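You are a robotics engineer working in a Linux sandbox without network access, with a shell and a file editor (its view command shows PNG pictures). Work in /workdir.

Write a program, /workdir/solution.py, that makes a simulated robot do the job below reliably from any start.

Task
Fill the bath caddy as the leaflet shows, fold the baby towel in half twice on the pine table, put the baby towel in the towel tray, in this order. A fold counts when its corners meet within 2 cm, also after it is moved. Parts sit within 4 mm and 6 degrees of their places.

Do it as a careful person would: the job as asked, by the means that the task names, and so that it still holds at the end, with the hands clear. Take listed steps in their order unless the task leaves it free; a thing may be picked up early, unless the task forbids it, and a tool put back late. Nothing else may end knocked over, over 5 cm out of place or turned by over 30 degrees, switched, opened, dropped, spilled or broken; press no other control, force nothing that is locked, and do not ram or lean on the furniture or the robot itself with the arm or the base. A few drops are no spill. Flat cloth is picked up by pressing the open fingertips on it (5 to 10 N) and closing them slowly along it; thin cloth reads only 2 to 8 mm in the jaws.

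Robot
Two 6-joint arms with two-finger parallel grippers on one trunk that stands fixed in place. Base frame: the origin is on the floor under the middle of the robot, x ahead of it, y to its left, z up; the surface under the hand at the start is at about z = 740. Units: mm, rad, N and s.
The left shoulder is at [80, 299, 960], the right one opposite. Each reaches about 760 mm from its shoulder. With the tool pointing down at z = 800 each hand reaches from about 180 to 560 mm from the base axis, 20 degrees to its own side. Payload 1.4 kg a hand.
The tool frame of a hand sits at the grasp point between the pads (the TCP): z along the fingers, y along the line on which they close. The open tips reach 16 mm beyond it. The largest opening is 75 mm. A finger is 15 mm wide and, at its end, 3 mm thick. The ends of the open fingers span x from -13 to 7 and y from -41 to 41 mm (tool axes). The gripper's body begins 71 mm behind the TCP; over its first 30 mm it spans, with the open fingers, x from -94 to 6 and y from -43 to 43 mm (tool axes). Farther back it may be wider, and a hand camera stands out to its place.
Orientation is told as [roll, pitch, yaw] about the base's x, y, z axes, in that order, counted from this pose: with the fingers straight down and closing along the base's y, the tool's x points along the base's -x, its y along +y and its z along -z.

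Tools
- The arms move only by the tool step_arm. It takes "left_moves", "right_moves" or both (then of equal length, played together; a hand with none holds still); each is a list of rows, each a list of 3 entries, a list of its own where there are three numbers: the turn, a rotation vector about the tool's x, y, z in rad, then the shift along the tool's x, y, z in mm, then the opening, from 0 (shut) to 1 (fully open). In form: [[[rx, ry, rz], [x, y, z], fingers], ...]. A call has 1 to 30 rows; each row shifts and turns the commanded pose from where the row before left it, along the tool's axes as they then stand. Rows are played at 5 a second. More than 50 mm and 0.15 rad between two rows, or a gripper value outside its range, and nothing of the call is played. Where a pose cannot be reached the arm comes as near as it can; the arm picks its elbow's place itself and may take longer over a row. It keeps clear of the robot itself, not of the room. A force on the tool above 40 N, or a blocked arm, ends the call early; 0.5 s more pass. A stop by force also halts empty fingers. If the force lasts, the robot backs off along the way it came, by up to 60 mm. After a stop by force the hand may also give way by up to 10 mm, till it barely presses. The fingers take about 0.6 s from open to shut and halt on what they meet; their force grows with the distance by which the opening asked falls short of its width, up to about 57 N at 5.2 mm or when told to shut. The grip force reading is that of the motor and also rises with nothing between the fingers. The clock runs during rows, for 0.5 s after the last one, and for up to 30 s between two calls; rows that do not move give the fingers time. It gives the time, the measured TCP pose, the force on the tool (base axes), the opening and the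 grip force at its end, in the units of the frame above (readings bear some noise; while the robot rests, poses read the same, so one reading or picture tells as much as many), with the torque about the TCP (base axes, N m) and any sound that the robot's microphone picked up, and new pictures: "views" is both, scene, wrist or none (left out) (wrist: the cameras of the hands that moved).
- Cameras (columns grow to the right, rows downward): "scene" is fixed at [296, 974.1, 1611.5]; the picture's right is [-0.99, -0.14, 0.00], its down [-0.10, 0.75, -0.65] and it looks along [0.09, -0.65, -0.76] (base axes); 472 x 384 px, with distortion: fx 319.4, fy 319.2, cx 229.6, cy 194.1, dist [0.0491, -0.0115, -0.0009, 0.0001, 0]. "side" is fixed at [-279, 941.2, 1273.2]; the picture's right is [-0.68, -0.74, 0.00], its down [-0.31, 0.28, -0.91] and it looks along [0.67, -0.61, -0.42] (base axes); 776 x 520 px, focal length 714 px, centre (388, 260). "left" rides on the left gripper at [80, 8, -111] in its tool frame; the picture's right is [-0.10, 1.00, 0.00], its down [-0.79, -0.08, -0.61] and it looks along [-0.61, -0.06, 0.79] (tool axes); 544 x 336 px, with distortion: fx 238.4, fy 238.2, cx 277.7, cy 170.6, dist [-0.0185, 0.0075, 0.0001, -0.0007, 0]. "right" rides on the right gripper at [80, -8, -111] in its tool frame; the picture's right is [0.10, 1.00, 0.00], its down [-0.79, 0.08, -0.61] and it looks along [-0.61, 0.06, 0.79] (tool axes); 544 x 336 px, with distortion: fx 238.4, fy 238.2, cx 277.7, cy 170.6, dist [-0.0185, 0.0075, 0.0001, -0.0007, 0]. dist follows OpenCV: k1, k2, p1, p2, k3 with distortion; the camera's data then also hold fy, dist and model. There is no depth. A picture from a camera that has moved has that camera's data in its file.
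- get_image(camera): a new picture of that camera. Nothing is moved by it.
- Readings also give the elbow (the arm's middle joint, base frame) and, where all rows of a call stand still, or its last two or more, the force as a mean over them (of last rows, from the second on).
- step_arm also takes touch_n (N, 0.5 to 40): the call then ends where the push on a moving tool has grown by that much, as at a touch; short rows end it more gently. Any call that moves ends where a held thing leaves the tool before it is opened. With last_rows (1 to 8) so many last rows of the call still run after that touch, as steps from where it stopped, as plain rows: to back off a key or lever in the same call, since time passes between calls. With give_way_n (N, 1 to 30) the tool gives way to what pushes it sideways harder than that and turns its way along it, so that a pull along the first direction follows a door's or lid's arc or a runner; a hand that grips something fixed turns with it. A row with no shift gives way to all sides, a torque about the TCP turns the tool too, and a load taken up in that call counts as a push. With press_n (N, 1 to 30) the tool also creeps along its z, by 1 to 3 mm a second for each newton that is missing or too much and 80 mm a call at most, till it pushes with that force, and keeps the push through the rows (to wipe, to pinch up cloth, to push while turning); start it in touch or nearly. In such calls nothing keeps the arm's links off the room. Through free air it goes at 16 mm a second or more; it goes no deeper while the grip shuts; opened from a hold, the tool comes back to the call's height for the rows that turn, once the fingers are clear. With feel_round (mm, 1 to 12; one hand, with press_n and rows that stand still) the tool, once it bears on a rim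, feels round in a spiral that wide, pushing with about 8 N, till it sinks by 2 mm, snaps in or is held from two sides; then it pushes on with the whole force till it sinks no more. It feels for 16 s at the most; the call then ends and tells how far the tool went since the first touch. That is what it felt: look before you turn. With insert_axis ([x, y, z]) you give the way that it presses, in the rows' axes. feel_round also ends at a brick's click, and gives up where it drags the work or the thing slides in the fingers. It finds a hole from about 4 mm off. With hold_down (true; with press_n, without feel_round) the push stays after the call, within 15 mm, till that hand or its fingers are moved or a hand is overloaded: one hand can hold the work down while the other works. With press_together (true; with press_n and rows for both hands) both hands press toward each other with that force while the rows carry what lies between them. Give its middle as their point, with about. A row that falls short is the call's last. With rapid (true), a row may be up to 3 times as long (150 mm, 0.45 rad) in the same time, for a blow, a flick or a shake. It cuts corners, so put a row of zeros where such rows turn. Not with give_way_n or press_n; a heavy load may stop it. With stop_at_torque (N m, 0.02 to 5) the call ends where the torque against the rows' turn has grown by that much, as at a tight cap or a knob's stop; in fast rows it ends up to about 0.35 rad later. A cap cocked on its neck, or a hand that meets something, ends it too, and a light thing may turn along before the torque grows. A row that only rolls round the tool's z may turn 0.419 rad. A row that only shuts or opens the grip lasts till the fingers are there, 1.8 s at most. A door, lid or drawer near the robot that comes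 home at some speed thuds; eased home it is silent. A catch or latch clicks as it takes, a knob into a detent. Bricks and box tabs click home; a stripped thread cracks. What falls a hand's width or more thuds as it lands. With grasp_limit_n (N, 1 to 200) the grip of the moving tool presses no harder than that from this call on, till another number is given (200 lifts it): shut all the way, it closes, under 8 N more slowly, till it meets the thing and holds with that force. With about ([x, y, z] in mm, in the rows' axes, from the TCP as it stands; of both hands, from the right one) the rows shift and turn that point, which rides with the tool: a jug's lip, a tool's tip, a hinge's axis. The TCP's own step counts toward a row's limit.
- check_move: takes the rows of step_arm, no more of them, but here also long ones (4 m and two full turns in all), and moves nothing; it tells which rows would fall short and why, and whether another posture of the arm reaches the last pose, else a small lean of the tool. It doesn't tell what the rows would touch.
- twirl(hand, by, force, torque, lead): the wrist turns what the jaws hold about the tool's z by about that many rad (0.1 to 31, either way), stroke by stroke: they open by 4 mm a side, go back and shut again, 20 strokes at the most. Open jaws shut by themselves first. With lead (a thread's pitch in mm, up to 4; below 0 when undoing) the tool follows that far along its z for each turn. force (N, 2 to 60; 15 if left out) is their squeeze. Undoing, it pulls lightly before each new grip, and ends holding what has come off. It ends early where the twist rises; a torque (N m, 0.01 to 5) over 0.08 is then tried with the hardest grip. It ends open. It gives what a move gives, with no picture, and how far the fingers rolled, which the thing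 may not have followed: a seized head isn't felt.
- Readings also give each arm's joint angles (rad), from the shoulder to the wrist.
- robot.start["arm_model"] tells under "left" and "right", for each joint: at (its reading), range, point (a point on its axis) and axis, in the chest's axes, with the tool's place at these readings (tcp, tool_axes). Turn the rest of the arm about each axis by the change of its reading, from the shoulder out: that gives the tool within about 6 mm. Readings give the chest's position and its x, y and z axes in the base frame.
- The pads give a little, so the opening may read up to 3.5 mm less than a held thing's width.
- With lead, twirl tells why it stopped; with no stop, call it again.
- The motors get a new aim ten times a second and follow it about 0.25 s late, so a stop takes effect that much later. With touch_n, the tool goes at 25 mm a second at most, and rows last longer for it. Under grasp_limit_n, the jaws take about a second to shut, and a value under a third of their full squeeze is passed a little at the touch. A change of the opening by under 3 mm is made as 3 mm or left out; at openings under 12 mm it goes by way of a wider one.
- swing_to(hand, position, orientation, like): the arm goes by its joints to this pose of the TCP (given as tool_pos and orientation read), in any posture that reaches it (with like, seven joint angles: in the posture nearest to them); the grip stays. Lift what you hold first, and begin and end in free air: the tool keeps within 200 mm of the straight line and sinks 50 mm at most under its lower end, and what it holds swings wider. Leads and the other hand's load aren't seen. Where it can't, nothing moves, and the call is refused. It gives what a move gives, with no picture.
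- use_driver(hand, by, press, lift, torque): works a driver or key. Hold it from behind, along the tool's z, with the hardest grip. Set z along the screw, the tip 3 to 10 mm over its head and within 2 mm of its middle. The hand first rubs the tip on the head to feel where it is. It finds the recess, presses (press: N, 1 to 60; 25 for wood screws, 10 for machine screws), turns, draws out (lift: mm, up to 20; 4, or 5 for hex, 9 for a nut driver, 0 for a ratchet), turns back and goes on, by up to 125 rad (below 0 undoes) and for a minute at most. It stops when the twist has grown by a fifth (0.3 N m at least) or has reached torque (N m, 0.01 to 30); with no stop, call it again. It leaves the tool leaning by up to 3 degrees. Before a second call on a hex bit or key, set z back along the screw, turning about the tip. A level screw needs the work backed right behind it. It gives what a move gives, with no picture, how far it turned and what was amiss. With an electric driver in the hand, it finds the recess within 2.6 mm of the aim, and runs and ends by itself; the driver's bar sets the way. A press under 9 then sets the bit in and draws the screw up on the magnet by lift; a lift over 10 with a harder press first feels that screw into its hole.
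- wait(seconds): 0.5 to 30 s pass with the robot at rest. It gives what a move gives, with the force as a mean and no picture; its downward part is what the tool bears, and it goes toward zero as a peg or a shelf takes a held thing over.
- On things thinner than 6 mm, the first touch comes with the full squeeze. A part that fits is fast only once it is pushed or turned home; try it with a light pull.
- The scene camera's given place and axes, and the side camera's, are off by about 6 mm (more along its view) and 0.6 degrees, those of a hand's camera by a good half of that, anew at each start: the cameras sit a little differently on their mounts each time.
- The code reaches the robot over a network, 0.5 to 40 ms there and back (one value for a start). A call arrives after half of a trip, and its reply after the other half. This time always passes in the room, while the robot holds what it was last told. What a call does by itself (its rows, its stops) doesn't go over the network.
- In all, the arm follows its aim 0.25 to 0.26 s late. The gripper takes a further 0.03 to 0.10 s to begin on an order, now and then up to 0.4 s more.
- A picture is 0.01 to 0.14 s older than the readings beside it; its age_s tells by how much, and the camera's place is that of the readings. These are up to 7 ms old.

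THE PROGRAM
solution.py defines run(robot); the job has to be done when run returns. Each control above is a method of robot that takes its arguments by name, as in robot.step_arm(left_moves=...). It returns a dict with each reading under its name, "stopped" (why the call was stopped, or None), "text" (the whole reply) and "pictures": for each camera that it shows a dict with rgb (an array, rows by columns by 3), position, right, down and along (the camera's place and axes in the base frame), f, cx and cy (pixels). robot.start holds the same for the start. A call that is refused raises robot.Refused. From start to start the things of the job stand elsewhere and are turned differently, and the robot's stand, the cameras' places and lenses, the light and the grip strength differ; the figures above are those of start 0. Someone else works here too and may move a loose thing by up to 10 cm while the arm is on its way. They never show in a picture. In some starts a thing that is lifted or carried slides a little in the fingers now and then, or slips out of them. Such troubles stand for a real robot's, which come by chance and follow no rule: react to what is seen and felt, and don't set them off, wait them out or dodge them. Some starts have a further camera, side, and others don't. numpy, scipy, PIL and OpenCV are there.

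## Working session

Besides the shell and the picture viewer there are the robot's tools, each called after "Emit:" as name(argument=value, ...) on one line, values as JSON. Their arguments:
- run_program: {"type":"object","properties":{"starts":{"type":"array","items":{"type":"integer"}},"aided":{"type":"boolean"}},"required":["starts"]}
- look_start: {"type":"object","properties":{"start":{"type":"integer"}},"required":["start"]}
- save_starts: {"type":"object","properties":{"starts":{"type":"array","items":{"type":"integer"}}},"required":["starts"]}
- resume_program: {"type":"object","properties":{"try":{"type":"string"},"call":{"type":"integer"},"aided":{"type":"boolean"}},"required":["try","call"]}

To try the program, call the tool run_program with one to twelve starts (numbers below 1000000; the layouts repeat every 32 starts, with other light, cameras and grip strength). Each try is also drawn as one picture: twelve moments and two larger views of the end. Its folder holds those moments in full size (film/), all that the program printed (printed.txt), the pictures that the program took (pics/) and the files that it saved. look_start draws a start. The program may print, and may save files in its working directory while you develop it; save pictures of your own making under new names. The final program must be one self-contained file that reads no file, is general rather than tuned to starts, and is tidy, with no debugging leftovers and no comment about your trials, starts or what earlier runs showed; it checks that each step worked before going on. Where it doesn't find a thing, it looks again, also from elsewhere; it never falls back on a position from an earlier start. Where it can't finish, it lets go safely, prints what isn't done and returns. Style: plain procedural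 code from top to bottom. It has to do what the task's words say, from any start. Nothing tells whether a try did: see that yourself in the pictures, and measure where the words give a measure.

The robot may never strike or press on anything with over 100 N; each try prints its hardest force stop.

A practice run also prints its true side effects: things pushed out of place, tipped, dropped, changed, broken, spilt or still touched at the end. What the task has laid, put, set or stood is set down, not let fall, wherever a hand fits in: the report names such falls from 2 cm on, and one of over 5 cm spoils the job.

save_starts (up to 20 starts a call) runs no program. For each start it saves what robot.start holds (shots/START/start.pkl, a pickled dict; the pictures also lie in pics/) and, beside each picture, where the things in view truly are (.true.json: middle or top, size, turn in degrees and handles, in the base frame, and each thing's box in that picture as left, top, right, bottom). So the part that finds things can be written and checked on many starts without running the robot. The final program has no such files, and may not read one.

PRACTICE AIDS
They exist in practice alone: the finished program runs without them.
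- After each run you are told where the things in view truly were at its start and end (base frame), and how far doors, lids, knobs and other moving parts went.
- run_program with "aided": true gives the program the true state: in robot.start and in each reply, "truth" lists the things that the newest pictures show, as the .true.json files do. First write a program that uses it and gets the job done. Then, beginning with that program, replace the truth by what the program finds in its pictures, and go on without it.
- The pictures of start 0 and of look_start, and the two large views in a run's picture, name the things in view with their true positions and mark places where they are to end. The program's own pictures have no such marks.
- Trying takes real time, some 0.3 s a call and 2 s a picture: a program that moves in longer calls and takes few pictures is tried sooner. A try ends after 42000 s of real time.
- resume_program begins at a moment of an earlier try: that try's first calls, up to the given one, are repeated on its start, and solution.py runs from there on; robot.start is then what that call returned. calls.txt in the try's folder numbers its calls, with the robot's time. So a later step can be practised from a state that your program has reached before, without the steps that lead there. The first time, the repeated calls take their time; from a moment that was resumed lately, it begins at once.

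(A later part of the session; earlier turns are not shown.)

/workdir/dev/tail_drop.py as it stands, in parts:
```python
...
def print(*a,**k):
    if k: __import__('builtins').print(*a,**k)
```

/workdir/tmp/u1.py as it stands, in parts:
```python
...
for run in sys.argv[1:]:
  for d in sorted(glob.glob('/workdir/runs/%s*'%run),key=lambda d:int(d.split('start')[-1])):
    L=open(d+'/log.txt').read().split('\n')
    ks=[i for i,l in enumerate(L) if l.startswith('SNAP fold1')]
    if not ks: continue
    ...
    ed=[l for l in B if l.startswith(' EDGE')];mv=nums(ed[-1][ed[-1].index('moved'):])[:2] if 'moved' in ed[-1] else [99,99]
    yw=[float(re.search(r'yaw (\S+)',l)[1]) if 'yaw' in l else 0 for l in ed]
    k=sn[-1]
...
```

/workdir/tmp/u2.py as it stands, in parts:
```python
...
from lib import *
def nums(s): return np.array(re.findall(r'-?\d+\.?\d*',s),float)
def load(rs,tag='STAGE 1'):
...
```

Emit:
run_program(starts=[263,295,264,296,275,307,278,287,319,265,277,284], aided=true)

```text
start 263: the program ran to its end; ended at 358 s after 260 calls; force stops 0; side effects: none; picture: runs/134_start263/film.png
truly, at the start (base frame, mm): bath caddy middle [459.0, 408.0, 760.0], turned -90.0 degrees; bath foam bottle middle [514.0, 700.0, 802.0], turned -79.0 degrees; shampoo bottle middle [585.0, 541.0, 799.0], turned -164.0 degrees; body milk bottle middle [582.0, 612.0, 794.0], turned 33.0 degrees; massage oil bottle middle [290.0, 719.0, 789.0], turned -95.0 degrees; caddy divider middle [387.0, 637.0, 769.0], turned -109.0 degrees; caddy divider middle [370.0, 588.0, 769.0], turned -109.0 degrees; baby soap middle [393.0, 764.0, 752.0], turned -64.0 degrees; cream jar middle [303.0, 440.0, 763.0], turned 54.0 degrees; little duck middle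 [489.0, 610.0, 764.0], turned -173.0 degrees; baby hairbrush middle [277.0, 333.0, 805.0], turned -70.0 degrees; bath thermometer middle [334.0, 358.0, 797.0], turned -70.0 degrees; baby towel middle [455.0, 97.0, 745.0], its own corners [[292.0, 234.0, 743.0], [281.0, -25.0, 743.0], [618.0, -18.0, 743.0], [630.0, 208.0, 743.0]], 95% lying open; pine table top [595.0, 250.0, 740.0], turned -90.0 degrees; towel tray top [418.0, -204.0, 744.0], turned -110.0 degrees; towel tray middle [418.0, -204.0, 754.0], turned -110.0 degrees
truly, at the end (base frame, mm): bath caddy middle [459.0, 408.0, 760.0], turned -90.0 degrees; bath foam bottle middle [514.0, 700.0, 802.0], turned -79.0 degrees; shampoo bottle middle [585.0, 541.0, 799.0], turned -164.0 degrees; body milk bottle middle [582.0, 612.0, 794.0], turned 33.0 degrees; massage oil bottle middle [290.0, 719.0, 789.0], turned -95.0 degrees; caddy divider middle [387.0, 637.0, 769.0], turned -109.0 degrees; caddy divider middle [370.0, 588.0, 769.0], turned -109.0 degrees; baby soap middle [393.0, 764.0, 752.0], turned -64.0 degrees; cream jar middle [303.0, 440.0, 763.0], turned 54.0 degrees; little duck middle [489.0, 610.0, 764.0], turned -173.0 degrees; baby hairbrush middle [277.0, 333.0, 805.0], turned -70.0 degrees; bath thermometer middle [334.0, 358.0, 797.0], turned -70.0 degrees; baby towel middle [422.0, -189.0, 755.0], its own corners [[509.0, -144.0, 755.0], [512.0, -144.0, 761.0], [513.0, -163.0, 766.0], [513.0, -147.0, 747.0]], 27% lying open; pine table top [595.0, 250.0, 740.0], turned -90.0 degrees; towel tray top [418.0, -204.0, 744.0], turned -110.0 degrees; brush block middle [305.0, 347.0, 756.0], turned -70.0 degrees

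start 295: the program ran to its end; ended at 352 s after 260 calls; force stops 0; side effects: none; picture: runs/134_start295/film.png
truly, at the start (base frame, mm): bath caddy middle [459.0, 408.0, 760.0], turned -90.0 degrees; bath foam bottle middle [514.0, 700.0, 802.0], turned -79.0 degrees; shampoo bottle middle [585.0, 541.0, 799.0], turned -164.0 degrees; body milk bottle middle [582.0, 612.0, 794.0], turned 33.0 degrees; massage oil bottle middle [290.0, 719.0, 789.0], turned -95.0 degrees; caddy divider middle [387.0, 637.0, 769.0], turned -109.0 degrees; caddy divider middle [370.0, 588.0, 769.0], turned -109.0 degrees; baby soap middle [393.0, 764.0, 752.0], turned -64.0 degrees; cream jar middle [303.0, 440.0, 763.0], turned 54.0 degrees; little duck middle [489.0, 610.0, 764.0], turned -173.0 degrees; baby hairbrush middle [277.0, 333.0, 805.0], turned -70.0 degrees; bath thermometer middle [334.0, 358.0, 797.0], turned -70.0 degrees; baby towel middle [455.0, 97.0, 745.0], its own corners [[292.0, 234.0, 743.0], [281.0, -25.0, 743.0], [618.0, -18.0, 743.0], [630.0, 208.0, 743.0]], 95% lying open; pine table top [595.0, 250.0, 740.0], turned -90.0 degrees; towel tray top [418.0, -204.0, 744.0], turned -110.0 degrees; towel tray middle [418.0, -204.0, 754.0], turned -110.0 degrees
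truly, at the end (base frame, mm): bath caddy middle [459.0, 408.0, 760.0], turned -90.0 degrees; bath foam bottle middle [514.0, 700.0, 802.0], turned -79.0 degrees; shampoo bottle middle [585.0, 541.0, 799.0], turned -164.0 degrees; body milk bottle middle [582.0, 612.0, 794.0], turned 33.0 degrees; massage oil bottle middle [290.0, 719.0, 789.0], turned -95.0 degrees; caddy divider middle [387.0, 637.0, 769.0], turned -109.0 degrees; caddy divider middle [370.0, 588.0, 769.0], turned -109.0 degrees; baby soap middle [393.0, 764.0, 752.0], turned -64.0 degrees; cream jar middle [303.0, 440.0, 763.0], turned 54.0 degrees; little duck middle [489.0, 610.0, 764.0], turned -173.0 degrees; baby hairbrush middle [277.0, 333.0, 805.0], turned -70.0 degrees; bath thermometer middle [334.0, 358.0, 797.0], turned -70.0 degrees; baby towel middle [423.0, -185.0, 756.0], its own corners [[508.0, -144.0, 755.0], [518.0, -154.0, 756.0], [521.0, -165.0, 764.0], [516.0, -148.0, 747.0]], 27% lying open; pine table top [595.0, 250.0, 740.0], turned -90.0 degrees; towel tray top [418.0, -204.0, 744.0], turned -110.0 degrees; brush block middle [305.0, 347.0, 756.0], turned -70.0 degrees

start 264: the program ran to its end; ended at 379 s after 261 calls; force stops 0; side effects: none; picture: runs/134_start264/film.png
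truly, at the start (base frame, mm): bath caddy middle [609.0, 425.0, 760.0], turned -110.0 degrees; bath foam bottle middle [429.0, 813.0, 802.0], turned -140.0 degrees; shampoo bottle middle [636.0, 680.0, 799.0], turned -35.0 degrees; body milk bottle middle [454.0, 548.0, 794.0], turned 171.0 degrees; massage oil bottle middle [529.0, 692.0, 789.0], turned -123.0 degrees; caddy divider middle [377.0, 646.0, 769.0], turned -93.0 degrees; caddy divider middle [374.0, 594.0, 769.0], turned -93.0 degrees; baby soap middle [436.0, 396.0, 752.0], turned -131.0 degrees; cream jar middle [512.0, 810.0, 763.0], turned 98.0 degrees; little duck middle [370.0, 494.0, 764.0], turned 167.0 degrees; baby hairbrush middle [387.0, 281.0, 805.0], turned -73.0 degrees; bath thermometer middle [446.0, 302.0, 797.0], turned -73.0 degrees; baby towel middle [490.0, 90.0, 745.0], its own corners [[313.0, 207.0, 743.0], [332.0, -51.0, 743.0], [665.0, -5.0, 743.0], [651.0, 220.0, 743.0]], 96% lying open; pine table top [695.0, 250.0, 740.0], turned -90.0 degrees; towel tray top [477.0, -176.0, 744.0], turned -101.0 degrees; slotted block middle [376.0, 620.0, 750.0], turned -93.0 degrees
truly, at the end (base frame, mm): bath caddy middle [609.0, 425.0, 760.0], turned -110.0 degrees; bath foam bottle middle [429.0, 813.0, 802.0], turned -140.0 degrees; shampoo bottle middle [636.0, 680.0, 799.0], turned -35.0 degrees; body milk bottle middle [454.0, 548.0, 794.0], turned 171.0 degrees; massage oil bottle middle [529.0, 692.0, 789.0], turned -123.0 degrees; caddy divider middle [377.0, 646.0, 769.0], turned -93.0 degrees; caddy divider middle [374.0, 594.0, 769.0], turned -93.0 degrees; baby soap middle [436.0, 396.0, 752.0], turned -131.0 degrees; cream jar middle [512.0, 810.0, 763.0],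 turned 98.0 degrees; little duck middle [370.0, 494.0, 764.0], turned 167.0 degrees; baby hairbrush middle [387.0, 281.0, 805.0], turned -73.0 degrees; bath thermometer middle [446.0, 302.0, 797.0], turned -73.0 degrees; baby towel middle [468.0, -182.0, 756.0], its own corners [[537.0, -119.0, 754.0], [546.0, -119.0, 762.0], [555.0, -134.0, 764.0], [548.0, -121.0, 747.0]], 27% lying open; pine table top [695.0, 250.0, 740.0], turned -90.0 degrees; towel tray top [474.0, -196.0, 744.0], turned -100.0 degrees; towel tray middle [474.0, -196.0, 754.0], turned -100.0 degrees

start 296: the program ran to its end; ended at 373 s after 261 calls; force stops 0; side effects: none; picture: runs/134_start296/film.png
truly, at the start (base frame, mm): bath caddy middle [609.0, 425.0, 760.0], turned -110.0 degrees; bath foam bottle middle [429.0, 813.0, 802.0], turned -140.0 degrees; shampoo bottle middle [636.0, 680.0, 799.0], turned -35.0 degrees; body milk bottle middle [454.0, 548.0, 794.0], turned 171.0 degrees; massage oil bottle middle [529.0, 692.0, 789.0], turned -123.0 degrees; caddy divider middle [377.0, 646.0, 769.0], turned -93.0 degrees; caddy divider middle [374.0, 594.0, 769.0], turned -93.0 degrees; baby soap middle [436.0, 396.0, 752.0], turned -131.0 degrees; cream jar middle [512.0, 810.0, 763.0], turned 98.0 degrees; little duck middle [370.0, 494.0, 764.0], turned 167.0 degrees; baby hairbrush middle [387.0, 281.0, 805.0], turned -73.0 degrees; bath thermometer middle [446.0, 302.0, 797.0], turned -73.0 degrees; baby towel middle [490.0, 90.0, 745.0], its own corners [[313.0, 207.0, 743.0], [332.0, -51.0, 743.0], [665.0, -5.0, 743.0], [651.0, 220.0, 743.0]], 96% lying open; pine table top [695.0, 250.0, 740.0], turned -90.0 degrees; towel tray top [477.0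, -176.0, 744.0], turned -101.0 degrees; slotted block middle [376.0, 620.0, 750.0], turned -93.0 degrees
truly, at the end (base frame, mm): bath caddy middle [609.0, 425.0, 760.0], turned -110.0 degrees; bath foam bottle middle [429.0, 813.0, 802.0], turned -140.0 degrees; shampoo bottle middle [636.0, 680.0, 799.0], turned -35.0 degrees; body milk bottle middle [454.0, 548.0, 794.0], turned 171.0 degrees; massage oil bottle middle [529.0, 692.0, 789.0], turned -123.0 degrees; caddy divider middle [377.0, 646.0, 769.0], turned -93.0 degrees; caddy divider middle [374.0, 594.0, 769.0], turned -93.0 degrees; baby soap middle [436.0, 396.0, 752.0], turned -131.0 degrees; cream jar middle [512.0, 810.0, 763.0], turned 98.0 degrees; little duck middle [370.0, 494.0, 764.0], turned 167.0 degrees; baby hairbrush middle [387.0, 281.0, 805.0], turned -73.0 degrees; bath thermometer middle [446.0, 302.0, 797.0], turned -73.0 degrees; baby towel middle [472.0, -177.0, 756.0], its own corners [[549.0, -118.0, 755.0], [545.0, -116.0, 764.0], [552.0, -126.0, 765.0], [555.0, -121.0, 747.0]], 26% lying open; pine table top [695.0, 250.0, 740.0], turned -90.0 degrees; towel tray top [474.0, -193.0, 744.0], turned -101.0 degrees; towel tray middle [474.0, -193.0, 754.0], turned -101.0 degrees

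start 275: the program ran to its end; ended at 319 s after 227 calls; force stops 0; side effects: none; picture: runs/134_start275/film.png
truly, at the start (base frame, mm): bath caddy middle [559.0, 358.0, 760.0], turned -90.0 degrees; bath foam bottle middle [680.0, 443.0, 802.0], turned -100.0 degrees; shampoo bottle middle [680.0, 542.0, 799.0], turned 16.0 degrees; body milk bottle middle [313.0, 601.0, 794.0], turned -131.0 degrees; massage oil bottle middle [398.0, 331.0, 789.0], turned -97.0 degrees; caddy divider middle [434.0, 567.0, 769.0], turned -96.0 degrees; caddy divider middle [429.0, 516.0, 769.0], turned -96.0 degrees; baby soap middle [534.0, 633.0, 752.0], turned 151.0 degrees; cream jar middle [347.0, 451.0, 763.0], turned -85.0 degrees; little duck middle [551.0, 539.0, 764.0], turned 176.0 degrees; baby hairbrush middle [345.0, 252.0, 805.0], turned -110.0 degrees; bath thermometer middle [405.0, 233.0, 797.0], turned -110.0 degrees; baby towel middle [575.0, 58.0, 745.0], its own corners [[410.0, 192.0, 743.0], [403.0, -67.0, 743.0], [740.0, -54.0, 743.0], [748.0, 172.0, 743.0]], 95% lying open; pine table top [695.0, 200.0, 740.0], turned -90.0 degrees; towel tray top [543.0, -216.0, 744.0], turned -103.0 degrees; slotted block middle [431.0, 542.0, 750.0], turned -96.0 degrees
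truly, at the end (base frame, mm): bath caddy middle [559.0, 358.0, 760.0], turned -90.0 degrees; bath foam bottle middle [680.0, 443.0, 802.0], turned -100.0 degrees; shampoo bottle middle [680.0, 542.0, 799.0], turned 16.0 degrees; body milk bottle middle [313.0, 601.0, 794.0], turned -131.0 degrees; massage oil bottle middle [398.0, 331.0, 789.0], turned -97.0 degrees; caddy divider middle [434.0, 567.0, 769.0], turned -96.0 degrees; caddy divider middle [429.0, 516.0, 769.0], turned -96.0 degrees; baby soap middle [534.0, 633.0, 752.0], turned 151.0 degrees; cream jar middle [347.0, 451.0, 763.0], turned -85.0 degrees; little duck middle [551.0, 539.0, 764.0], turned 176.0 degrees; baby hairbrush middle [345.0, 252.0, 805.0], turned -110.0 degrees; bath thermometer middle [405.0, 233.0, 797.0], turned -110.0 degrees; baby towel middle [548.0, -207.0, 755.0], its own corners [[629.0, -152.0, 754.0], [630.0, -152.0, 759.0], [633.0, -169.0, 768.0], [629.0, -154.0, 747.0]], 27% lying open; pine table top [695.0, 200.0, 740.0], turned -90.0 degrees; towel tray top [553.0, -221.0, 744.0], turned -106.0 degrees; towel tray middle [553.0, -221.0, 754.0], turned -106.0 degrees

start 307: the program ran to its end; ended at 323 s after 229 calls; force stops 0; side effects: none; picture: runs/134_start307/film.png
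truly, at the start (base frame, mm): bath caddy middle [559.0, 358.0, 760.0], turned -90.0 degrees; bath foam bottle middle [680.0, 443.0, 802.0], turned -100.0 degrees; shampoo bottle middle [680.0, 542.0, 799.0], turned 16.0 degrees; body milk bottle middle [313.0, 601.0, 794.0], turned -131.0 degrees; massage oil bottle middle [398.0, 331.0, 789.0], turned -97.0 degrees; caddy divider middle [434.0, 567.0, 769.0], turned -96.0 degrees; caddy divider middle [429.0, 516.0, 769.0], turned -96.0 degrees; baby soap middle [534.0, 633.0, 752.0], turned 151.0 degrees; cream jar middle [347.0, 451.0, 763.0], turned -85.0 degrees; little duck middle [551.0, 539.0, 764.0], turned 176.0 degrees; baby hairbrush middle [345.0, 252.0, 805.0], turned -110.0 degrees; bath thermometer middle [405.0, 233.0, 797.0], turned -110.0 degrees; baby towel middle [575.0, 58.0, 745.0], its own corners [[410.0, 192.0, 743.0], [403.0, -67.0, 743.0], [740.0, -54.0, 743.0], [748.0, 172.0, 743.0]], 95% lying open; pine table top [695.0, 200.0, 740.0], turned -90.0 degrees; towel tray top [543.0, -216.0, 744.0], turned -103.0 degrees; brush block middle [376.0, 244.0, 756.0], turned -110.0 degrees
truly, at the end (base frame, mm): bath caddy middle [559.0, 358.0, 760.0], turned -90.0 degrees; bath foam bottle middle [680.0, 443.0, 802.0], turned -100.0 degrees; shampoo bottle middle [680.0, 542.0, 799.0], turned 16.0 degrees; body milk bottle middle [313.0, 601.0, 794.0], turned -131.0 degrees; massage oil bottle middle [398.0, 331.0, 789.0], turned -97.0 degrees; caddy divider middle [434.0, 567.0, 769.0], turned -96.0 degrees; caddy divider middle [429.0, 516.0, 769.0], turned -96.0 degrees; baby soap middle [534.0, 633.0, 752.0], turned 151.0 degrees; cream jar middle [347.0, 451.0, 763.0], turned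 -85.0 degrees; little duck middle [551.0, 539.0, 764.0], turned 176.0 degrees; baby hairbrush middle [345.0, 252.0, 805.0], turned -110.0 degrees; bath thermometer middle [405.0, 233.0, 797.0], turned -110.0 degrees; baby towel middle [556.0, -212.0, 756.0], its own corners [[637.0, -157.0, 756.0], [635.0, -155.0, 761.0], [642.0, -172.0, 772.0], [640.0, -160.0, 747.0]], 27% lying open; pine table top [695.0, 200.0, 740.0], turned -90.0 degrees; towel tray top [570.0, -224.0, 744.0], turned -112.0 degrees; towel tray middle [570.0, -224.0, 754.0], turned -112.0 degrees

start 278: the program ran to its end; ended at 310 s after 221 calls; force stops 0; side effects: none; picture: runs/134_start278/film.png
truly, at the start (base frame, mm): bath caddy middle [507.0, 388.0, 760.0], turned 91.0 degrees; bath foam bottle middle [266.0, 440.0, 802.0], turned -114.0 degrees; shampoo bottle middle [411.0, 593.0, 799.0], turned 131.0 degrees; body milk bottle middle [392.0, 801.0, 794.0], turned 27.0 degrees; massage oil bottle middle [511.0, 730.0, 789.0], turned -43.0 degrees; caddy divider middle [294.0, 664.0, 769.0], turned -83.0 degrees; caddy divider middle [301.0, 612.0, 769.0], turned -83.0 degrees; baby soap middle [515.0, 666.0, 752.0], turned 168.0 degrees; cream jar middle [385.0, 432.0, 763.0], turned 147.0 degrees; little duck middle [294.0, 357.0, 764.0], turned -178.0 degrees; baby hairbrush middle [317.0, 267.0, 805.0], turned -99.0 degrees; bath thermometer middle [379.0, 259.0, 797.0], turned -99.0 degrees; baby towel middle [444.0, 97.0, 745.0], its own corners [[274.0, 225.0, 743.0], [277.0, -34.0, 743.0], [613.0, -9.0, 743.0], [613.0, 217.0, 743.0]], 95% lying open; pine table top [595.0, 250.0, 740.0], turned -90.0 degrees; towel tray top [518.0, -165.0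, 744.0], turned -69.0 degrees; slotted block middle [297.0, 638.0, 750.0], turned -83.0 degrees
truly, at the end (base frame, mm): bath caddy middle [507.0, 388.0, 760.0], turned 91.0 degrees; bath foam bottle middle [266.0, 440.0, 802.0], turned -114.0 degrees; shampoo bottle middle [411.0, 593.0, 799.0], turned 131.0 degrees; body milk bottle middle [392.0, 801.0, 794.0], turned 27.0 degrees; massage oil bottle middle [511.0, 730.0, 789.0], turned -43.0 degrees; caddy divider middle [294.0, 664.0, 769.0], turned -83.0 degrees; caddy divider middle [301.0, 612.0, 769.0], turned -83.0 degrees; baby soap middle [515.0, 666.0, 752.0], turned 168.0 degrees; cream jar middle [385.0, 432.0, 763.0], turned 147.0 degrees; little duck middle [294.0, 357.0, 764.0], turned -178.0 degrees; baby hairbrush middle [317.0, 267.0, 805.0], turned -99.0 degrees; bath thermometer middle [379.0, 259.0, 797.0], turned -99.0 degrees; baby towel middle [509.0, -157.0, 756.0], its own corners [[536.0, -64.0, 754.0], [540.0, -62.0, 761.0], [546.0, -72.0, 766.0], [542.0, -66.0, 747.0]], 28% lying open; pine table top [595.0, 250.0, 740.0], turned -90.0 degrees; towel tray top [518.0, -165.0, 744.0], turned -69.0 degrees; towel tray middle [518.0, -165.0, 754.0], turned -69.0 degrees

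start 287: the program ran to its end; ended at 308 s after 221 calls; force stops 0; side effects: none; picture: runs/134_start287/film.png
truly, at the start (base frame, mm): bath caddy middle [509.0, 408.0, 760.0], turned -90.0 degrees; bath foam bottle middle [723.0, 521.0, 802.0], turned 11.0 degrees; shampoo bottle middle [512.0, 754.0, 799.0], turned -78.0 degrees; body milk bottle middle [631.0, 451.0, 794.0], turned 102.0 degrees; massage oil bottle middle [339.0, 673.0, 789.0], turned -131.0 degrees; caddy divider middle [443.0, 653.0, 769.0], turned -120.0 degrees; caddy divider middle [417.0, 607.0, 769.0], turned -120.0 degrees; baby soap middle [578.0, 628.0, 752.0], turned 126.0 degrees; cream jar middle [303.0, 498.0, 763.0], turned -23.0 degrees; little duck middle [382.0, 453.0, 764.0], turned -96.0 degrees; baby hairbrush middle [327.0, 341.0, 805.0], turned -98.0 degrees; bath thermometer middle [389.0, 334.0, 797.0], turned -98.0 degrees; baby towel middle [475.0, 118.0, 745.0], its own corners [[301.0, 240.0, 743.0], [313.0, -19.0, 743.0], [647.0, 18.0, 743.0], [640.0, 244.0, 743.0]], 95% lying open; pine table top [645.0, 250.0, 740.0], turned -90.0 degrees; towel tray top [560.0, -205.0, 744.0], turned -59.0 degrees; brush block middle [358.0, 339.0, 756.0], turned -98.0 degrees
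truly, at the end (base frame, mm): bath caddy middle [509.0, 408.0, 760.0], turned -90.0 degrees; bath foam bottle middle [723.0, 521.0, 802.0], turned 11.0 degrees; shampoo bottle middle [512.0, 754.0, 799.0], turned -78.0 degrees; body milk bottle middle [631.0, 451.0, 794.0], turned 102.0 degrees; massage oil bottle middle [339.0, 673.0, 789.0], turned -131.0 degrees; caddy divider middle [443.0, 653.0, 769.0], turned -120.0 degrees; caddy divider middle [417.0, 607.0, 769.0], turned -120.0 degrees; baby soap middle [578.0, 628.0, 752.0], turned 126.0 degrees; cream jar middle [303.0, 498.0, 763.0], turned -23.0 degrees; little duck middle [382.0, 453.0, 764.0], turned -96.0 degrees; baby hairbrush middle [327.0, 341.0, 805.0], turned -98.0 degrees; bath thermometer middle [389.0, 334.0, 797.0], turned -98.0 degrees; baby towel middle [555.0, -199.0, 756.0], its own corners [[562.0, -102.0, 754.0], [563.0, -100.0, 760.0], [569.0, -111.0, 767.0], [570.0, -98.0, 747.0]], 27% lying open; pine table top [645.0, 250.0, 740.0], turned -90.0 degrees; towel tray top [560.0, -205.0, 744.0], turned -59.0 degrees; brush block middle [358.0, 339.0, 756.0], turned -98.0 degrees

start 319: the program ran to its end; ended at 325 s after 227 calls; force stops 0; side effects: none; picture: runs/134_start319/film.png
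truly, at the start (base frame, mm): bath caddy middle [509.0, 408.0, 760.0], turned -90.0 degrees; bath foam bottle middle [723.0, 521.0, 802.0], turned 11.0 degrees; shampoo bottle middle [512.0, 754.0, 799.0], turned -78.0 degrees; body milk bottle middle [631.0, 451.0, 794.0], turned 102.0 degrees; massage oil bottle middle [339.0, 673.0, 789.0], turned -131.0 degrees; caddy divider middle [443.0, 653.0, 769.0], turned -120.0 degrees; caddy divider middle [417.0, 607.0, 769.0], turned -120.0 degrees; baby soap middle [578.0, 628.0, 752.0], turned 126.0 degrees; cream jar middle [303.0, 498.0, 763.0], turned -23.0 degrees; little duck middle [382.0, 453.0, 764.0], turned -96.0 degrees; baby hairbrush middle [327.0, 341.0, 805.0], turned -98.0 degrees; bath thermometer middle [389.0, 334.0, 797.0], turned -98.0 degrees; baby towel middle [475.0, 118.0, 745.0], its own corners [[301.0, 240.0, 743.0], [313.0, -19.0, 743.0], [647.0, 18.0, 743.0], [640.0, 244.0, 743.0]], 95% lying open; pine table top [645.0, 250.0, 740.0], turned -90.0 degrees; towel tray top [560.0, -205.0, 744.0], turned -59.0 degrees; brush block middle [358.0, 339.0, 756.0], turned -98.0 degrees
truly, at the end (base frame, mm): bath caddy middle [509.0, 408.0, 760.0], turned -90.0 degrees; bath foam bottle middle [723.0, 521.0, 802.0], turned 11.0 degrees; shampoo bottle middle [512.0, 754.0, 799.0], turned -78.0 degrees; body milk bottle middle [631.0, 451.0, 794.0], turned 102.0 degrees; massage oil bottle middle [339.0, 673.0, 789.0], turned -131.0 degrees; caddy divider middle [443.0, 653.0, 769.0], turned -120.0 degrees; caddy divider middle [417.0, 607.0, 769.0], turned -120.0 degrees; baby soap middle [578.0, 628.0, 752.0], turned 126.0 degrees; cream jar middle [303.0, 498.0, 763.0], turned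 -23.0 degrees; little duck middle [382.0, 453.0, 764.0], turned -96.0 degrees; baby hairbrush middle [327.0, 341.0, 805.0], turned -98.0 degrees; bath thermometer middle [389.0, 334.0, 797.0], turned -98.0 degrees; baby towel middle [550.0, -193.0, 756.0], its own corners [[574.0, -95.0, 753.0], [572.0, -95.0, 758.0], [582.0, -104.0, 767.0], [582.0, -96.0, 747.0]], 27% lying open; pine table top [645.0, 250.0, 740.0], turned -90.0 degrees; towel tray top [560.0, -205.0, 744.0], turned -59.0 degrees; towel tray middle [560.0, -205.0, 754.0], turned -59.0 degrees

start 265: the program ran to its end; ended at 314 s after 225 calls; force stops 0; side effects: none; picture: runs/134_start265/film.png
truly, at the start (base frame, mm): bath caddy middle [472.0, 343.0, 760.0], turned 91.0 degrees; bath foam bottle middle [541.0, 531.0, 802.0], turned 93.0 degrees; shampoo bottle middle [327.0, 718.0, 799.0], turned 21.0 degrees; body milk bottle middle [541.0, 587.0, 794.0], turned -12.0 degrees; massage oil bottle middle [227.0, 472.0, 789.0], turned -21.0 degrees; caddy divider middle [291.0, 609.0, 769.0], turned -74.0 degrees; caddy divider middle [305.0, 559.0, 769.0], turned -74.0 degrees; baby soap middle [277.0, 318.0, 752.0], turned 53.0 degrees; cream jar middle [317.0, 424.0, 763.0], turned 111.0 degrees; little duck middle [402.0, 662.0, 764.0], turned -44.0 degrees; baby hairbrush middle [291.0, 219.0, 805.0], turned -95.0 degrees; bath thermometer middle [353.0, 217.0, 797.0], turned -95.0 degrees; baby towel middle [441.0, 36.0, 745.0], its own corners [[271.0, 164.0, 743.0], [274.0, -95.0, 743.0], [610.0, -70.0, 743.0], [610.0, 156.0, 743.0]], 95% lying open; pine table top [595.0, 200.0, 740.0], turned -90.0 degrees; towel tray top [494.0, -277.0, 744.0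], turned -69.0 degrees; slotted block middle [298.0, 584.0, 750.0], turned -74.0 degrees
truly, at the end (base frame, mm): bath caddy middle [472.0, 343.0, 760.0], turned 91.0 degrees; bath foam bottle middle [541.0, 531.0, 802.0], turned 93.0 degrees; shampoo bottle middle [327.0, 718.0, 799.0], turned 21.0 degrees; body milk bottle middle [541.0, 587.0, 794.0], turned -12.0 degrees; massage oil bottle middle [227.0, 472.0, 789.0], turned -21.0 degrees; caddy divider middle [291.0, 609.0, 769.0], turned -74.0 degrees; caddy divider middle [305.0, 559.0, 769.0], turned -74.0 degrees; baby soap middle [277.0, 318.0, 752.0], turned 53.0 degrees; cream jar middle [317.0, 424.0, 763.0], turned 111.0 degrees; little duck middle [402.0, 662.0, 764.0], turned -44.0 degrees; baby hairbrush middle [291.0, 219.0, 805.0], turned -95.0 degrees; bath thermometer middle [353.0, 217.0, 797.0], turned -95.0 degrees; baby towel middle [481.0, -267.0, 756.0], its own corners [[516.0, -176.0, 752.0], [518.0, -174.0, 757.0], [523.0, -186.0, 770.0], [524.0, -174.0, 747.0]], 27% lying open; pine table top [595.0, 200.0, 740.0], turned -90.0 degrees; towel tray top [494.0, -277.0, 744.0], turned -69.0 degrees; towel tray middle [494.0, -277.0, 754.0], turned -69.0 degrees

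start 277: the program ran to its end; ended at 311 s after 222 calls; force stops 0; side effects: none; picture: runs/134_start277/film.png
truly, at the start (base frame, mm): bath caddy middle [409.0, 308.0, 760.0], turned -90.0 degrees; bath foam bottle middle [290.0, 719.0, 802.0], turned -15.0 degrees; shampoo bottle middle [548.0, 436.0, 799.0], turned -82.0 degrees; body milk bottle middle [240.0, 444.0, 794.0], turned 23.0 degrees; massage oil bottle middle [522.0, 636.0, 789.0], turned -36.0 degrees; caddy divider middle [236.0, 581.0, 769.0], turned -99.0 degrees; caddy divider middle [228.0, 530.0, 769.0], turned -99.0 degrees; baby soap middle [392.0, 517.0, 752.0], turned 110.0 degrees; cream jar middle [256.0, 334.0, 763.0], turned -106.0 degrees; little duck middle [585.0, 277.0, 764.0], turned 37.0 degrees; baby hairbrush middle [206.0, 245.0, 805.0], turned -111.0 degrees; bath thermometer middle [265.0, 226.0, 797.0], turned -111.0 degrees; baby towel middle [413.0, 6.0, 745.0], its own corners [[237.0, 126.0, 743.0], [253.0, -133.0, 743.0], [587.0, -92.0, 743.0], [576.0, 134.0, 743.0]], 96% lying open; pine table top [545.0, 150.0, 740.0], turned -90.0 degrees; towel tray top [383.0, -286.0, 744.0], turned -119.0 degrees; slotted block middle [232.0, 556.0, 750.0], turned -99.0 degrees
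truly, at the end (base frame, mm): bath caddy middle [409.0, 308.0, 760.0], turned -90.0 degrees; bath foam bottle middle [290.0, 719.0, 802.0], turned -15.0 degrees; shampoo bottle middle [548.0, 436.0, 799.0], turned -82.0 degrees; body milk bottle middle [240.0, 444.0, 794.0], turned 23.0 degrees; massage oil bottle middle [522.0, 636.0, 789.0], turned -36.0 degrees; caddy divider middle [236.0, 581.0, 769.0], turned -99.0 degrees; caddy divider middle [228.0, 530.0, 769.0], turned -99.0 degrees; baby soap middle [392.0, 517.0, 752.0], turned 110.0 degrees; cream jar middle [256.0, 334.0, 763.0], turned -106.0 degrees; little duck middle [585.0, 277.0, 764.0], turned 37.0 degrees; baby hairbrush middle [206.0, 245.0, 805.0], turned -111.0 degrees; bath thermometer middle [265.0, 226.0, 797.0], turned -111.0 degrees; baby towel middle [390.0, -269.0, 756.0], its own corners [[482.0, -241.0, 754.0], [487.0, -243.0, 760.0], [485.0, -254.0, 767.0], [489.0, -246.0, 747.0]], 27% lying open; pine table top [545.0, 150.0, 740.0], turned -90.0 degrees; towel tray top [383.0, -286.0, 744.0], turned -119.0 degrees; towel tray middle [383.0, -286.0, 754.0], turned -119.0 degrees

start 284: the program ran to its end; ended at 311 s after 223 calls; force stops 0; side effects: none; picture: runs/134_start284/film.png
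truly, at the start (base frame, mm): bath caddy middle [468.0, 341.0, 760.0], turned -98.0 degrees; bath foam bottle middle [236.0, 372.0, 802.0], turned 175.0 degrees; shampoo bottle middle [548.0, 657.0, 799.0], turned -170.0 degrees; body milk bottle middle [384.0, 655.0, 794.0], turned 90.0 degrees; massage oil bottle middle [594.0, 375.0, 789.0], turned 36.0 degrees; caddy divider middle [283.0, 513.0, 769.0], turned -59.0 degrees; caddy divider middle [310.0, 468.0, 769.0], turned -59.0 degrees; baby soap middle [409.0, 570.0, 752.0], turned 123.0 degrees; cream jar middle [588.0, 537.0, 763.0], turned -4.0 degrees; little duck middle [300.0, 386.0, 764.0], turned 72.0 degrees; baby hairbrush middle [273.0, 200.0, 805.0], turned -78.0 degrees; bath thermometer middle [333.0, 216.0, 797.0], turned -78.0 degrees; baby towel middle [475.0, -8.0, 745.0], its own corners [[303.0, 117.0, 743.0], [310.0, -142.0, 743.0], [645.0, -112.0, 743.0], [642.0, 115.0, 743.0]], 97% lying open; pine table top [595.0, 150.0, 740.0], turned -90.0 degrees; towel tray top [457.0, -313.0, 744.0], turned -94.0 degrees; slotted block middle [296.0, 490.0, 750.0], turned -59.0 degrees
truly, at the end (base frame, mm): bath caddy middle [468.0, 341.0, 760.0], turned -98.0 degrees; bath foam bottle middle [236.0, 372.0, 802.0], turned 175.0 degrees; shampoo bottle middle [548.0, 657.0, 799.0], turned -170.0 degrees; body milk bottle middle [384.0, 655.0, 794.0], turned 90.0 degrees; massage oil bottle middle [594.0, 375.0, 789.0], turned 36.0 degrees; caddy divider middle [283.0, 513.0, 769.0], turned -59.0 degrees; caddy divider middle [310.0, 468.0, 769.0], turned -59.0 degrees; baby soap middle [409.0, 570.0, 752.0], turned 123.0 degrees; cream jar middle [588.0, 537.0, 763.0], turned -4.0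 degrees; little duck middle [300.0, 386.0, 764.0], turned 72.0 degrees; baby hairbrush middle [273.0, 200.0, 805.0], turned -78.0 degrees; bath thermometer middle [333.0, 216.0, 797.0], turned -78.0 degrees; baby towel middle [448.0, -299.0, 756.0], its own corners [[517.0, -229.0, 753.0], [515.0, -228.0, 759.0], [526.0, -244.0, 767.0], [522.0, -231.0, 747.0]], 27% lying open; pine table top [595.0, 150.0, 740.0], turned -90.0 degrees; towel tray top [457.0, -313.0, 744.0], turned -94.0 degrees; towel tray middle [457.0, -313.0, 754.0], turned -94.0 degrees
```

```bash
cd /workdir/tmp; python3 ts.py 134; python3 t3.py 134; grep -h "^ENDS" ../runs/134*/log.txt | tr '\n' ' '
```

```text
263 L(-4 5)R(6 10) | r4.2 (-4 6)(-4 6)(-8 -6) =13 | r4.2 (-5 3)(-6 4)(-5 -8) =13 | r8.1 (-4 3)(-2 5)(2 -17) =22 | j (-5 1)(-2 2)(6 -15) =19
264 L(-11 9)R(4 14) | r6.2 (-11 9)(-3 11)(-4 0) =14 | r8.5 (-10 3)(-2 7)(7 -14) =24 | j (-11 0)(-2 2)(9 -12) =23
265 L(-9 9)R(10 19) | r4.3 (-9 9)(-9 9)(-20 3) =20 | r8.2 (-7 6)(-6 8)(-9 -6) =14 | j (-8 1)(-6 2)(-5 -11) =13
275 L(1 5)R(9 11) | r5.0 (1 5)(-2 6)(-9 -7) =16 | r8.4 (-1 5)(0 7)(4 -13) =21 | j (-1 2)(0 2)(8 -13) =17
277 L(-9 11)R(5 19) | r3.7 (-9 10)(-6 8)(-12 2) =13 | r8.4 (-9 9)(-3 3)(-2 -9) =19 | j (-9 1)(-3 2)(0 -9) =13
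278 L(-4 8)R(9 17) | r4.9 (-4 9)(0 15)(-12 7) =15 | r8.4 (-4 6)(0 9)(-1 -9) =19 | j (-5 4)(0 4)(2 -7) =13
284 L(-6 5)R(3 11) | r6.7 (-6 6)(-9 6)(-8 -7) =13 | r8.3 (-6 2)(-8 4)(0 -15) =21 | j (-5 2)(-7 2)(5 -13) =19
287 L(-8 12)R(12 21) | r5.5 (-8 10)(-3 3)(-11 -5) =15 | r7.8 (-9 7)(-7 2)(-9 -13) =20 | j (-9 1)(-7 2)(-8 -11) =13
295 L(-12 11)R(2 17) | r4.9 (-11 11)(-1 -2)(-3 -6) =19 | r4.9 (-13 7)(0 -2)(-1 -7) =18 | r8.4 (-8 8)(3 -9)(7 -19) =30 | j (-9 1)(4 -5)(11 -14) =25
296 L(-4 10)R(7 17) | r4.9 (-4 9)(-8 13)(-14 4) =15 | r9.0 (-5 5)(-8 11)(-4 -7) =18 | j (-6 2)(-11 3)(-2 -5) =12
307 L(-4 9)R(7 15) | r5.0 (-4 8)(-10 10)(-12 -1) =14 | r8.5 (-3 7)(-5 11)(3 -9) =22 | j (-4 2)(-7 3)(7 -10)z25 =18
319 L(-8 9)R(9 17) | r5.3 (-7 9)(-10 8)(-15 1) =15 | r7.8 (-7 8)(-8 10)(-5 -6) =16 | j (-6 5)(-8 6)(-4 -7) =13
134 263 -0.05 r d170 w3.8 sc0 R (6 10) g (9 10) k (-6 2 30) (-9 -11) e (-4 6) (-8 -6) 12
134 264 -0.05 r d160 w3.9 sc0 R (4 14) g (7 14) k (-2 0 39) (-6 -7) e (-3 11) (-4 0) 14
134 265 0.0 r d150 w3.9 sc-14 R (10 19) g (16 20) k (-8 3 31) (-18 -12) e (-9 9) (-20 3) 20*
134 275 -0.05 r d140 w4.8 sc-4 R (9 11) g (13 9) k (-7 6 16) (-11 -8) e (-2 6) (-9 -7) 15
134 277 -0.05 r d130 w3.2 sc-4 R (5 19) g (12 20) k (-6 -2 36) (-14 -8) e (-6 8) (-12 2) 13
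134 278 -0.05 r d160 w4.6 sc5 R (9 17) g (17 18) k (2 5 37) (-10 -5) e (0 15) (-12 7) 15
134 284 0.0 r d110 w5.3 sc-14 R (3 11) g (5 11) k (-10 2 28) (-10 -9) e (-9 6) (-8 -7) 13
134 287 -0.05 r d220 w4.9 sc-9 R (12 21) g (16 19) k (-3 -2 29) (-11 -10) e (-3 3) (-11 -5) 15
134 295 -0.05 r d170 w4.6 sc-5 R (2 17) g (8 19) k (-3 -4 28) (-2 -10) e (-1 -2) (-3 -6) 19
134 296 -0.05 r d160 w4.9 sc0 R (7 17) g (13 16) k (-8 9 29) (-15 -2) e (-8 13) (-14 4) 15
134 307 0.0 r d140 w4.9 sc-5 R (7 15) g (11 13) k (-14 8 18) (-14 -2) e (-10 10) (-12 -1) 14
134 319 -0.05 r d220 w5.0 sc-14 R (9 17) g (14 15) k (-12 8 20) (-16 -2) e (-10 8) (-15 1) 15
ENDS 199 [0] ENDS 246 [-81.5] ENDS 260 [-44.] ENDS 247 [-75.3] ENDS 261 [-47.6] ENDS 211 [-77.2] ENDS 225 [-45.7] ENDS 213 [-74.] ENDS 227 [-48.] ENDS 208 [-82.2] ENDS 222 [-45.7] ENDS 207 [-82.7] ENDS 221 [-48.4] ENDS 209 [-79.7] ENDS 223 [-47.3] ENDS 207 [-82.8] ENDS 221 [-47.9] ENDS 199 [0] ENDS 246 [-80.2] ENDS 260 [-45.8] ENDS 247 [-75.2] ENDS 261 [-45.] ENDS 215 [-76.] ENDS 229 [-48.4] ENDS 213 [-71.4] ENDS 227 [-46.2] 
```

```bash
cd /workdir/tmp; cat > u3.py <<'E'
# u3.py RUNS: layer offsets through the carry
import sys,re,glob,numpy as np
np.set_printoptions(precision=1,suppress=True,linewidth=200)
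def nums(s): return np.array(re.findall(r'-?\d+\.?\d*',s),float)
C=lambda l:nums(l[l.index('[')+1:l.index(']')]).reshape(4,3)
def rz(a): return np.array([[np.cos(a),-np.sin(a),0],[np.sin(a),np.cos(a),0],[0,0,1]])
A=[]
for run in sys.argv[1:]:
  for d in sorted(glob.glob('/workdir/runs/%s*'%run)):
    L=open(d+'/log.txt').read().split('\n')
    if not any(l.startswith('SNAP jog') for l in L) or not any(l.startswith('SNAP fold1') for l in L): continue
    c1=C([l for l in L if l.startswith('SNAP fold1')][-1]);e=c1[3]-c1[2];a=np.arctan2(e[1],e[0])-np.pi/2
    j=max(k for k,l in enumerate(L) if l.startswith('STAGE 2'));S=[l for l in L[:j] if l.startswith('SNAP')][-1:]+[l for l in L[j:] if l.startswith('SNAP')]
    ed=[l for l in L[j:] if l.startswith(' EDGE') and 'yaw' in l];a=np.radians(float(re.search(r'yaw (\S+)',ed[-1])[1]))
    ty=np.radians(float(re.search(r'yaw (\S+)',[l for l in L if l.startswith('TRAY ') and 'yaw' in l][-1])[1]))
    if len(S)<7 or any('[' not in l for l in S[:7]): continue
    A.append([(((C(l)-C(l)[3])@rz(a if k<4 else ty))[:3,:2]).ravel() for k,l in enumerate(S[:7])])
A=np.array(A);print(len(A))
for k,n in enumerate('table grip lift drag lay release stroke'.split()): print('%-8s'%n,A[:,k].mean(0),A[:,k].std(0),(A[:,k]-A[:,max(k-1,0)]).std(0))
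E
python3 u3.py 118 119 130 131 134
```

```text
47
table    [-6.   8.9 -2.3  8.3 -8.8 -0.1] [3.5 2.5 4.9 5.7 5.4 6.2] [0. 0. 0. 0. 0. 0.]
grip     [-6.1  9.4 -2.2  9.2 -7.7  0.9] [3.5 2.6 5.1 5.7 5.4 6. ] [0.7 0.9 0.8 0.9 1.  1.6]
lift     [-5.9  9.4 -2.   9.  -8.   0.3] [3.5 2.7 5.1 5.8 5.3 5.9] [0.7 0.6 0.6 0.6 0.9 1. ]
drag     [-5.   9.7 -0.6 10.3  0.  -3. ] [4.9 3.8 5.6 6.6 5.6 7.2] [3.3 3.  4.1 3.2 4.9 4. ]
lay      [-6.5  5.7 -1.9  6.2 -0.6 -9.6] [2.8 3.1 4.8 7.1 5.1 7.5] [3.6 3.  4.4 3.9 3.  3.2]
release  [-6.4  5.7 -1.7  6.2  0.2 -9.9] [2.7 3.1 4.6 6.9 5.1 7.5] [0.5 0.5 0.6 0.6 0.8 0.9]
stroke   [-6.5  2.4 -2.1  3.   2.4 -8.3] [2.7 2.4 4.8 4.  5.6 6. ] [0.9 2.  1.2 4.  1.3 2.6]
```

```bash
cd /workdir/tmp; cat > st2.py <<'E'
# st2.py run:x1,d,x2,y2 ... : pooled towel statistics, brought to parameter set 0,0,0,0 (= run 134), and best offsets
import sys,re,subprocess,numpy as np,itertools
np.set_printoptions(precision=1,suppress=True,linewidth=200)
def effect(x1,d,x2,y2):
    D=np.array([[0,0],[x1-.65*d,d],[x2,y2-d/2],[x2-(x1+.65*d),y2+d/2]])
    E=D*[1,0];E[:,1]=[0,.15*d+.15*y2,.35*y2-.1*d,.7*(y2+d/2)];return np.array([[[0,0],D[1],[x1+.65*d,d],[0,0]],D,E])
X=[];N=[]
for arg in sys.argv[1:]:
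    r,par=arg.split(':');par=[float(v) for v in par.split(',')];Y=[]
    sc={l.split()[1]:int(re.search(r'sc(\S+)',l)[1]) for l in subprocess.run(['python3','t3.py',r],capture_output=True,text=True).stdout.splitlines()}
    for l in subprocess.run(['python3','ts.py',r],capture_output=True,text=True).stdout.splitlines():
        parts=l.split('TROUBLE')[0].split('|')
        if len(parts)<4 or sc.get(l.split()[0],9)>5: continue
        g=lambda s:([[0,0]]+[list(map(int,m.split())) for m in re.findall(r'\((-?\d+ -?\d+)\)',s)]+[[0,0]])[:4]
        Y.append(np.array([g(parts[0]),g(parts[1]),g(parts[-1])],float)-effect(*par));N.append(r+'_'+l.split()[0])
    X+=Y;print(r,len(Y),np.mean(Y,0)[:,1:].reshape(-1))
X=np.array(X);print(len(X),X.mean(0)[:,1:].reshape(-1),'\n',X.std(0)[:,1:].reshape(-1))
def risks(X):
    G=np.linalg.norm(X[:,:,:,None]-X[:,:,None],axis=4);s=lambda m:(1/(1+np.exp(-(m-20)/1.2))).mean()
    al=G.max((2,3));ma=np.max([G[:,:,i,(i+1)%4] for i in range(4)],0)
    return np.array([s(G[:,0,0].max(1)),s(al[:,1:].max(1)),s(al[:,2]),s(ma[:,1:].max(1))])
res=[(risks(X+effect(*p))@[.08,.4,.22,.3],p) for p in itertools.product(range(-4,5),range(-5,5),range(-4,7),range(-4,9))]
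for c,p in sorted(res)[:4]+[r for r in res if r[1]==(0,0,0,0)]: print('%.3f'%c,p,100*risks(X+effect(*p)))
E
python3 st2.py 118:1,1.5,-1.5,0 119:1,1.5,-.5,1 130:1,1.5,-.5,1 131:1,1.5,-.5,1 134:0,0,0,0
```

```text
118 10 [-4.9  7.1  4.1 14.9  0.   0.  -5.2  6.6 -1.   8.  -4.8 -2.  -5.4  1.7 -0.6  2.4  5.8 -9.7]
119 5 [-5.8  8.7  7.2 15.7  0.   0.  -6.   7.7 -2.7  9.2 -9.1 -0.3 -7.   1.6 -2.1  2.4  3.5 -8.8]
130 9 [ -4.8   9.6   6.9  17.2   0.    0.   -4.6   8.2   0.9   6.   -3.4  -3.4  -5.2   1.7   0.6   1.9   6.3 -10.6]
131 5 [-10.8  12.1   9.4  17.5   0.    0.  -10.    9.1  -4.3   6.2 -11.5  -4.5  -9.4   1.2  -1.7   0.    3.7 -13.8]
134 12 [ -6.5   8.6   6.9  15.7   0.    0.   -6.3   8.4  -5.4   7.8 -10.7  -1.2  -6.5   1.8  -4.1   2.1   2.4 -10.6]
41 [ -6.2   8.9   6.6  16.    0.    0.   -6.1   7.9  -2.5   7.4  -7.6  -2.2  -6.4   1.7  -1.7   1.9   4.4 -10.5] 
 [4.1 2.6 4.6 3.8 0.  0.  3.7 2.4 4.9 4.9 5.2 5.  2.8 1.5 4.5 2.3 5.  3.6]
0.182 (3, -1, 1, 3) [31.  21.5 10.1 16.4]
0.183 (3, -1, 2, 3) [31.  21.7 11.3 15.6]
0.183 (3, -1, 1, 2) [31.  21.2 10.9 16.5]
0.184 (2, -1, 0, 3) [28.1 22.1 11.6 15.8]
0.234 (0, 0, 0, 0) [31.  27.8 23.3 15.7]
```

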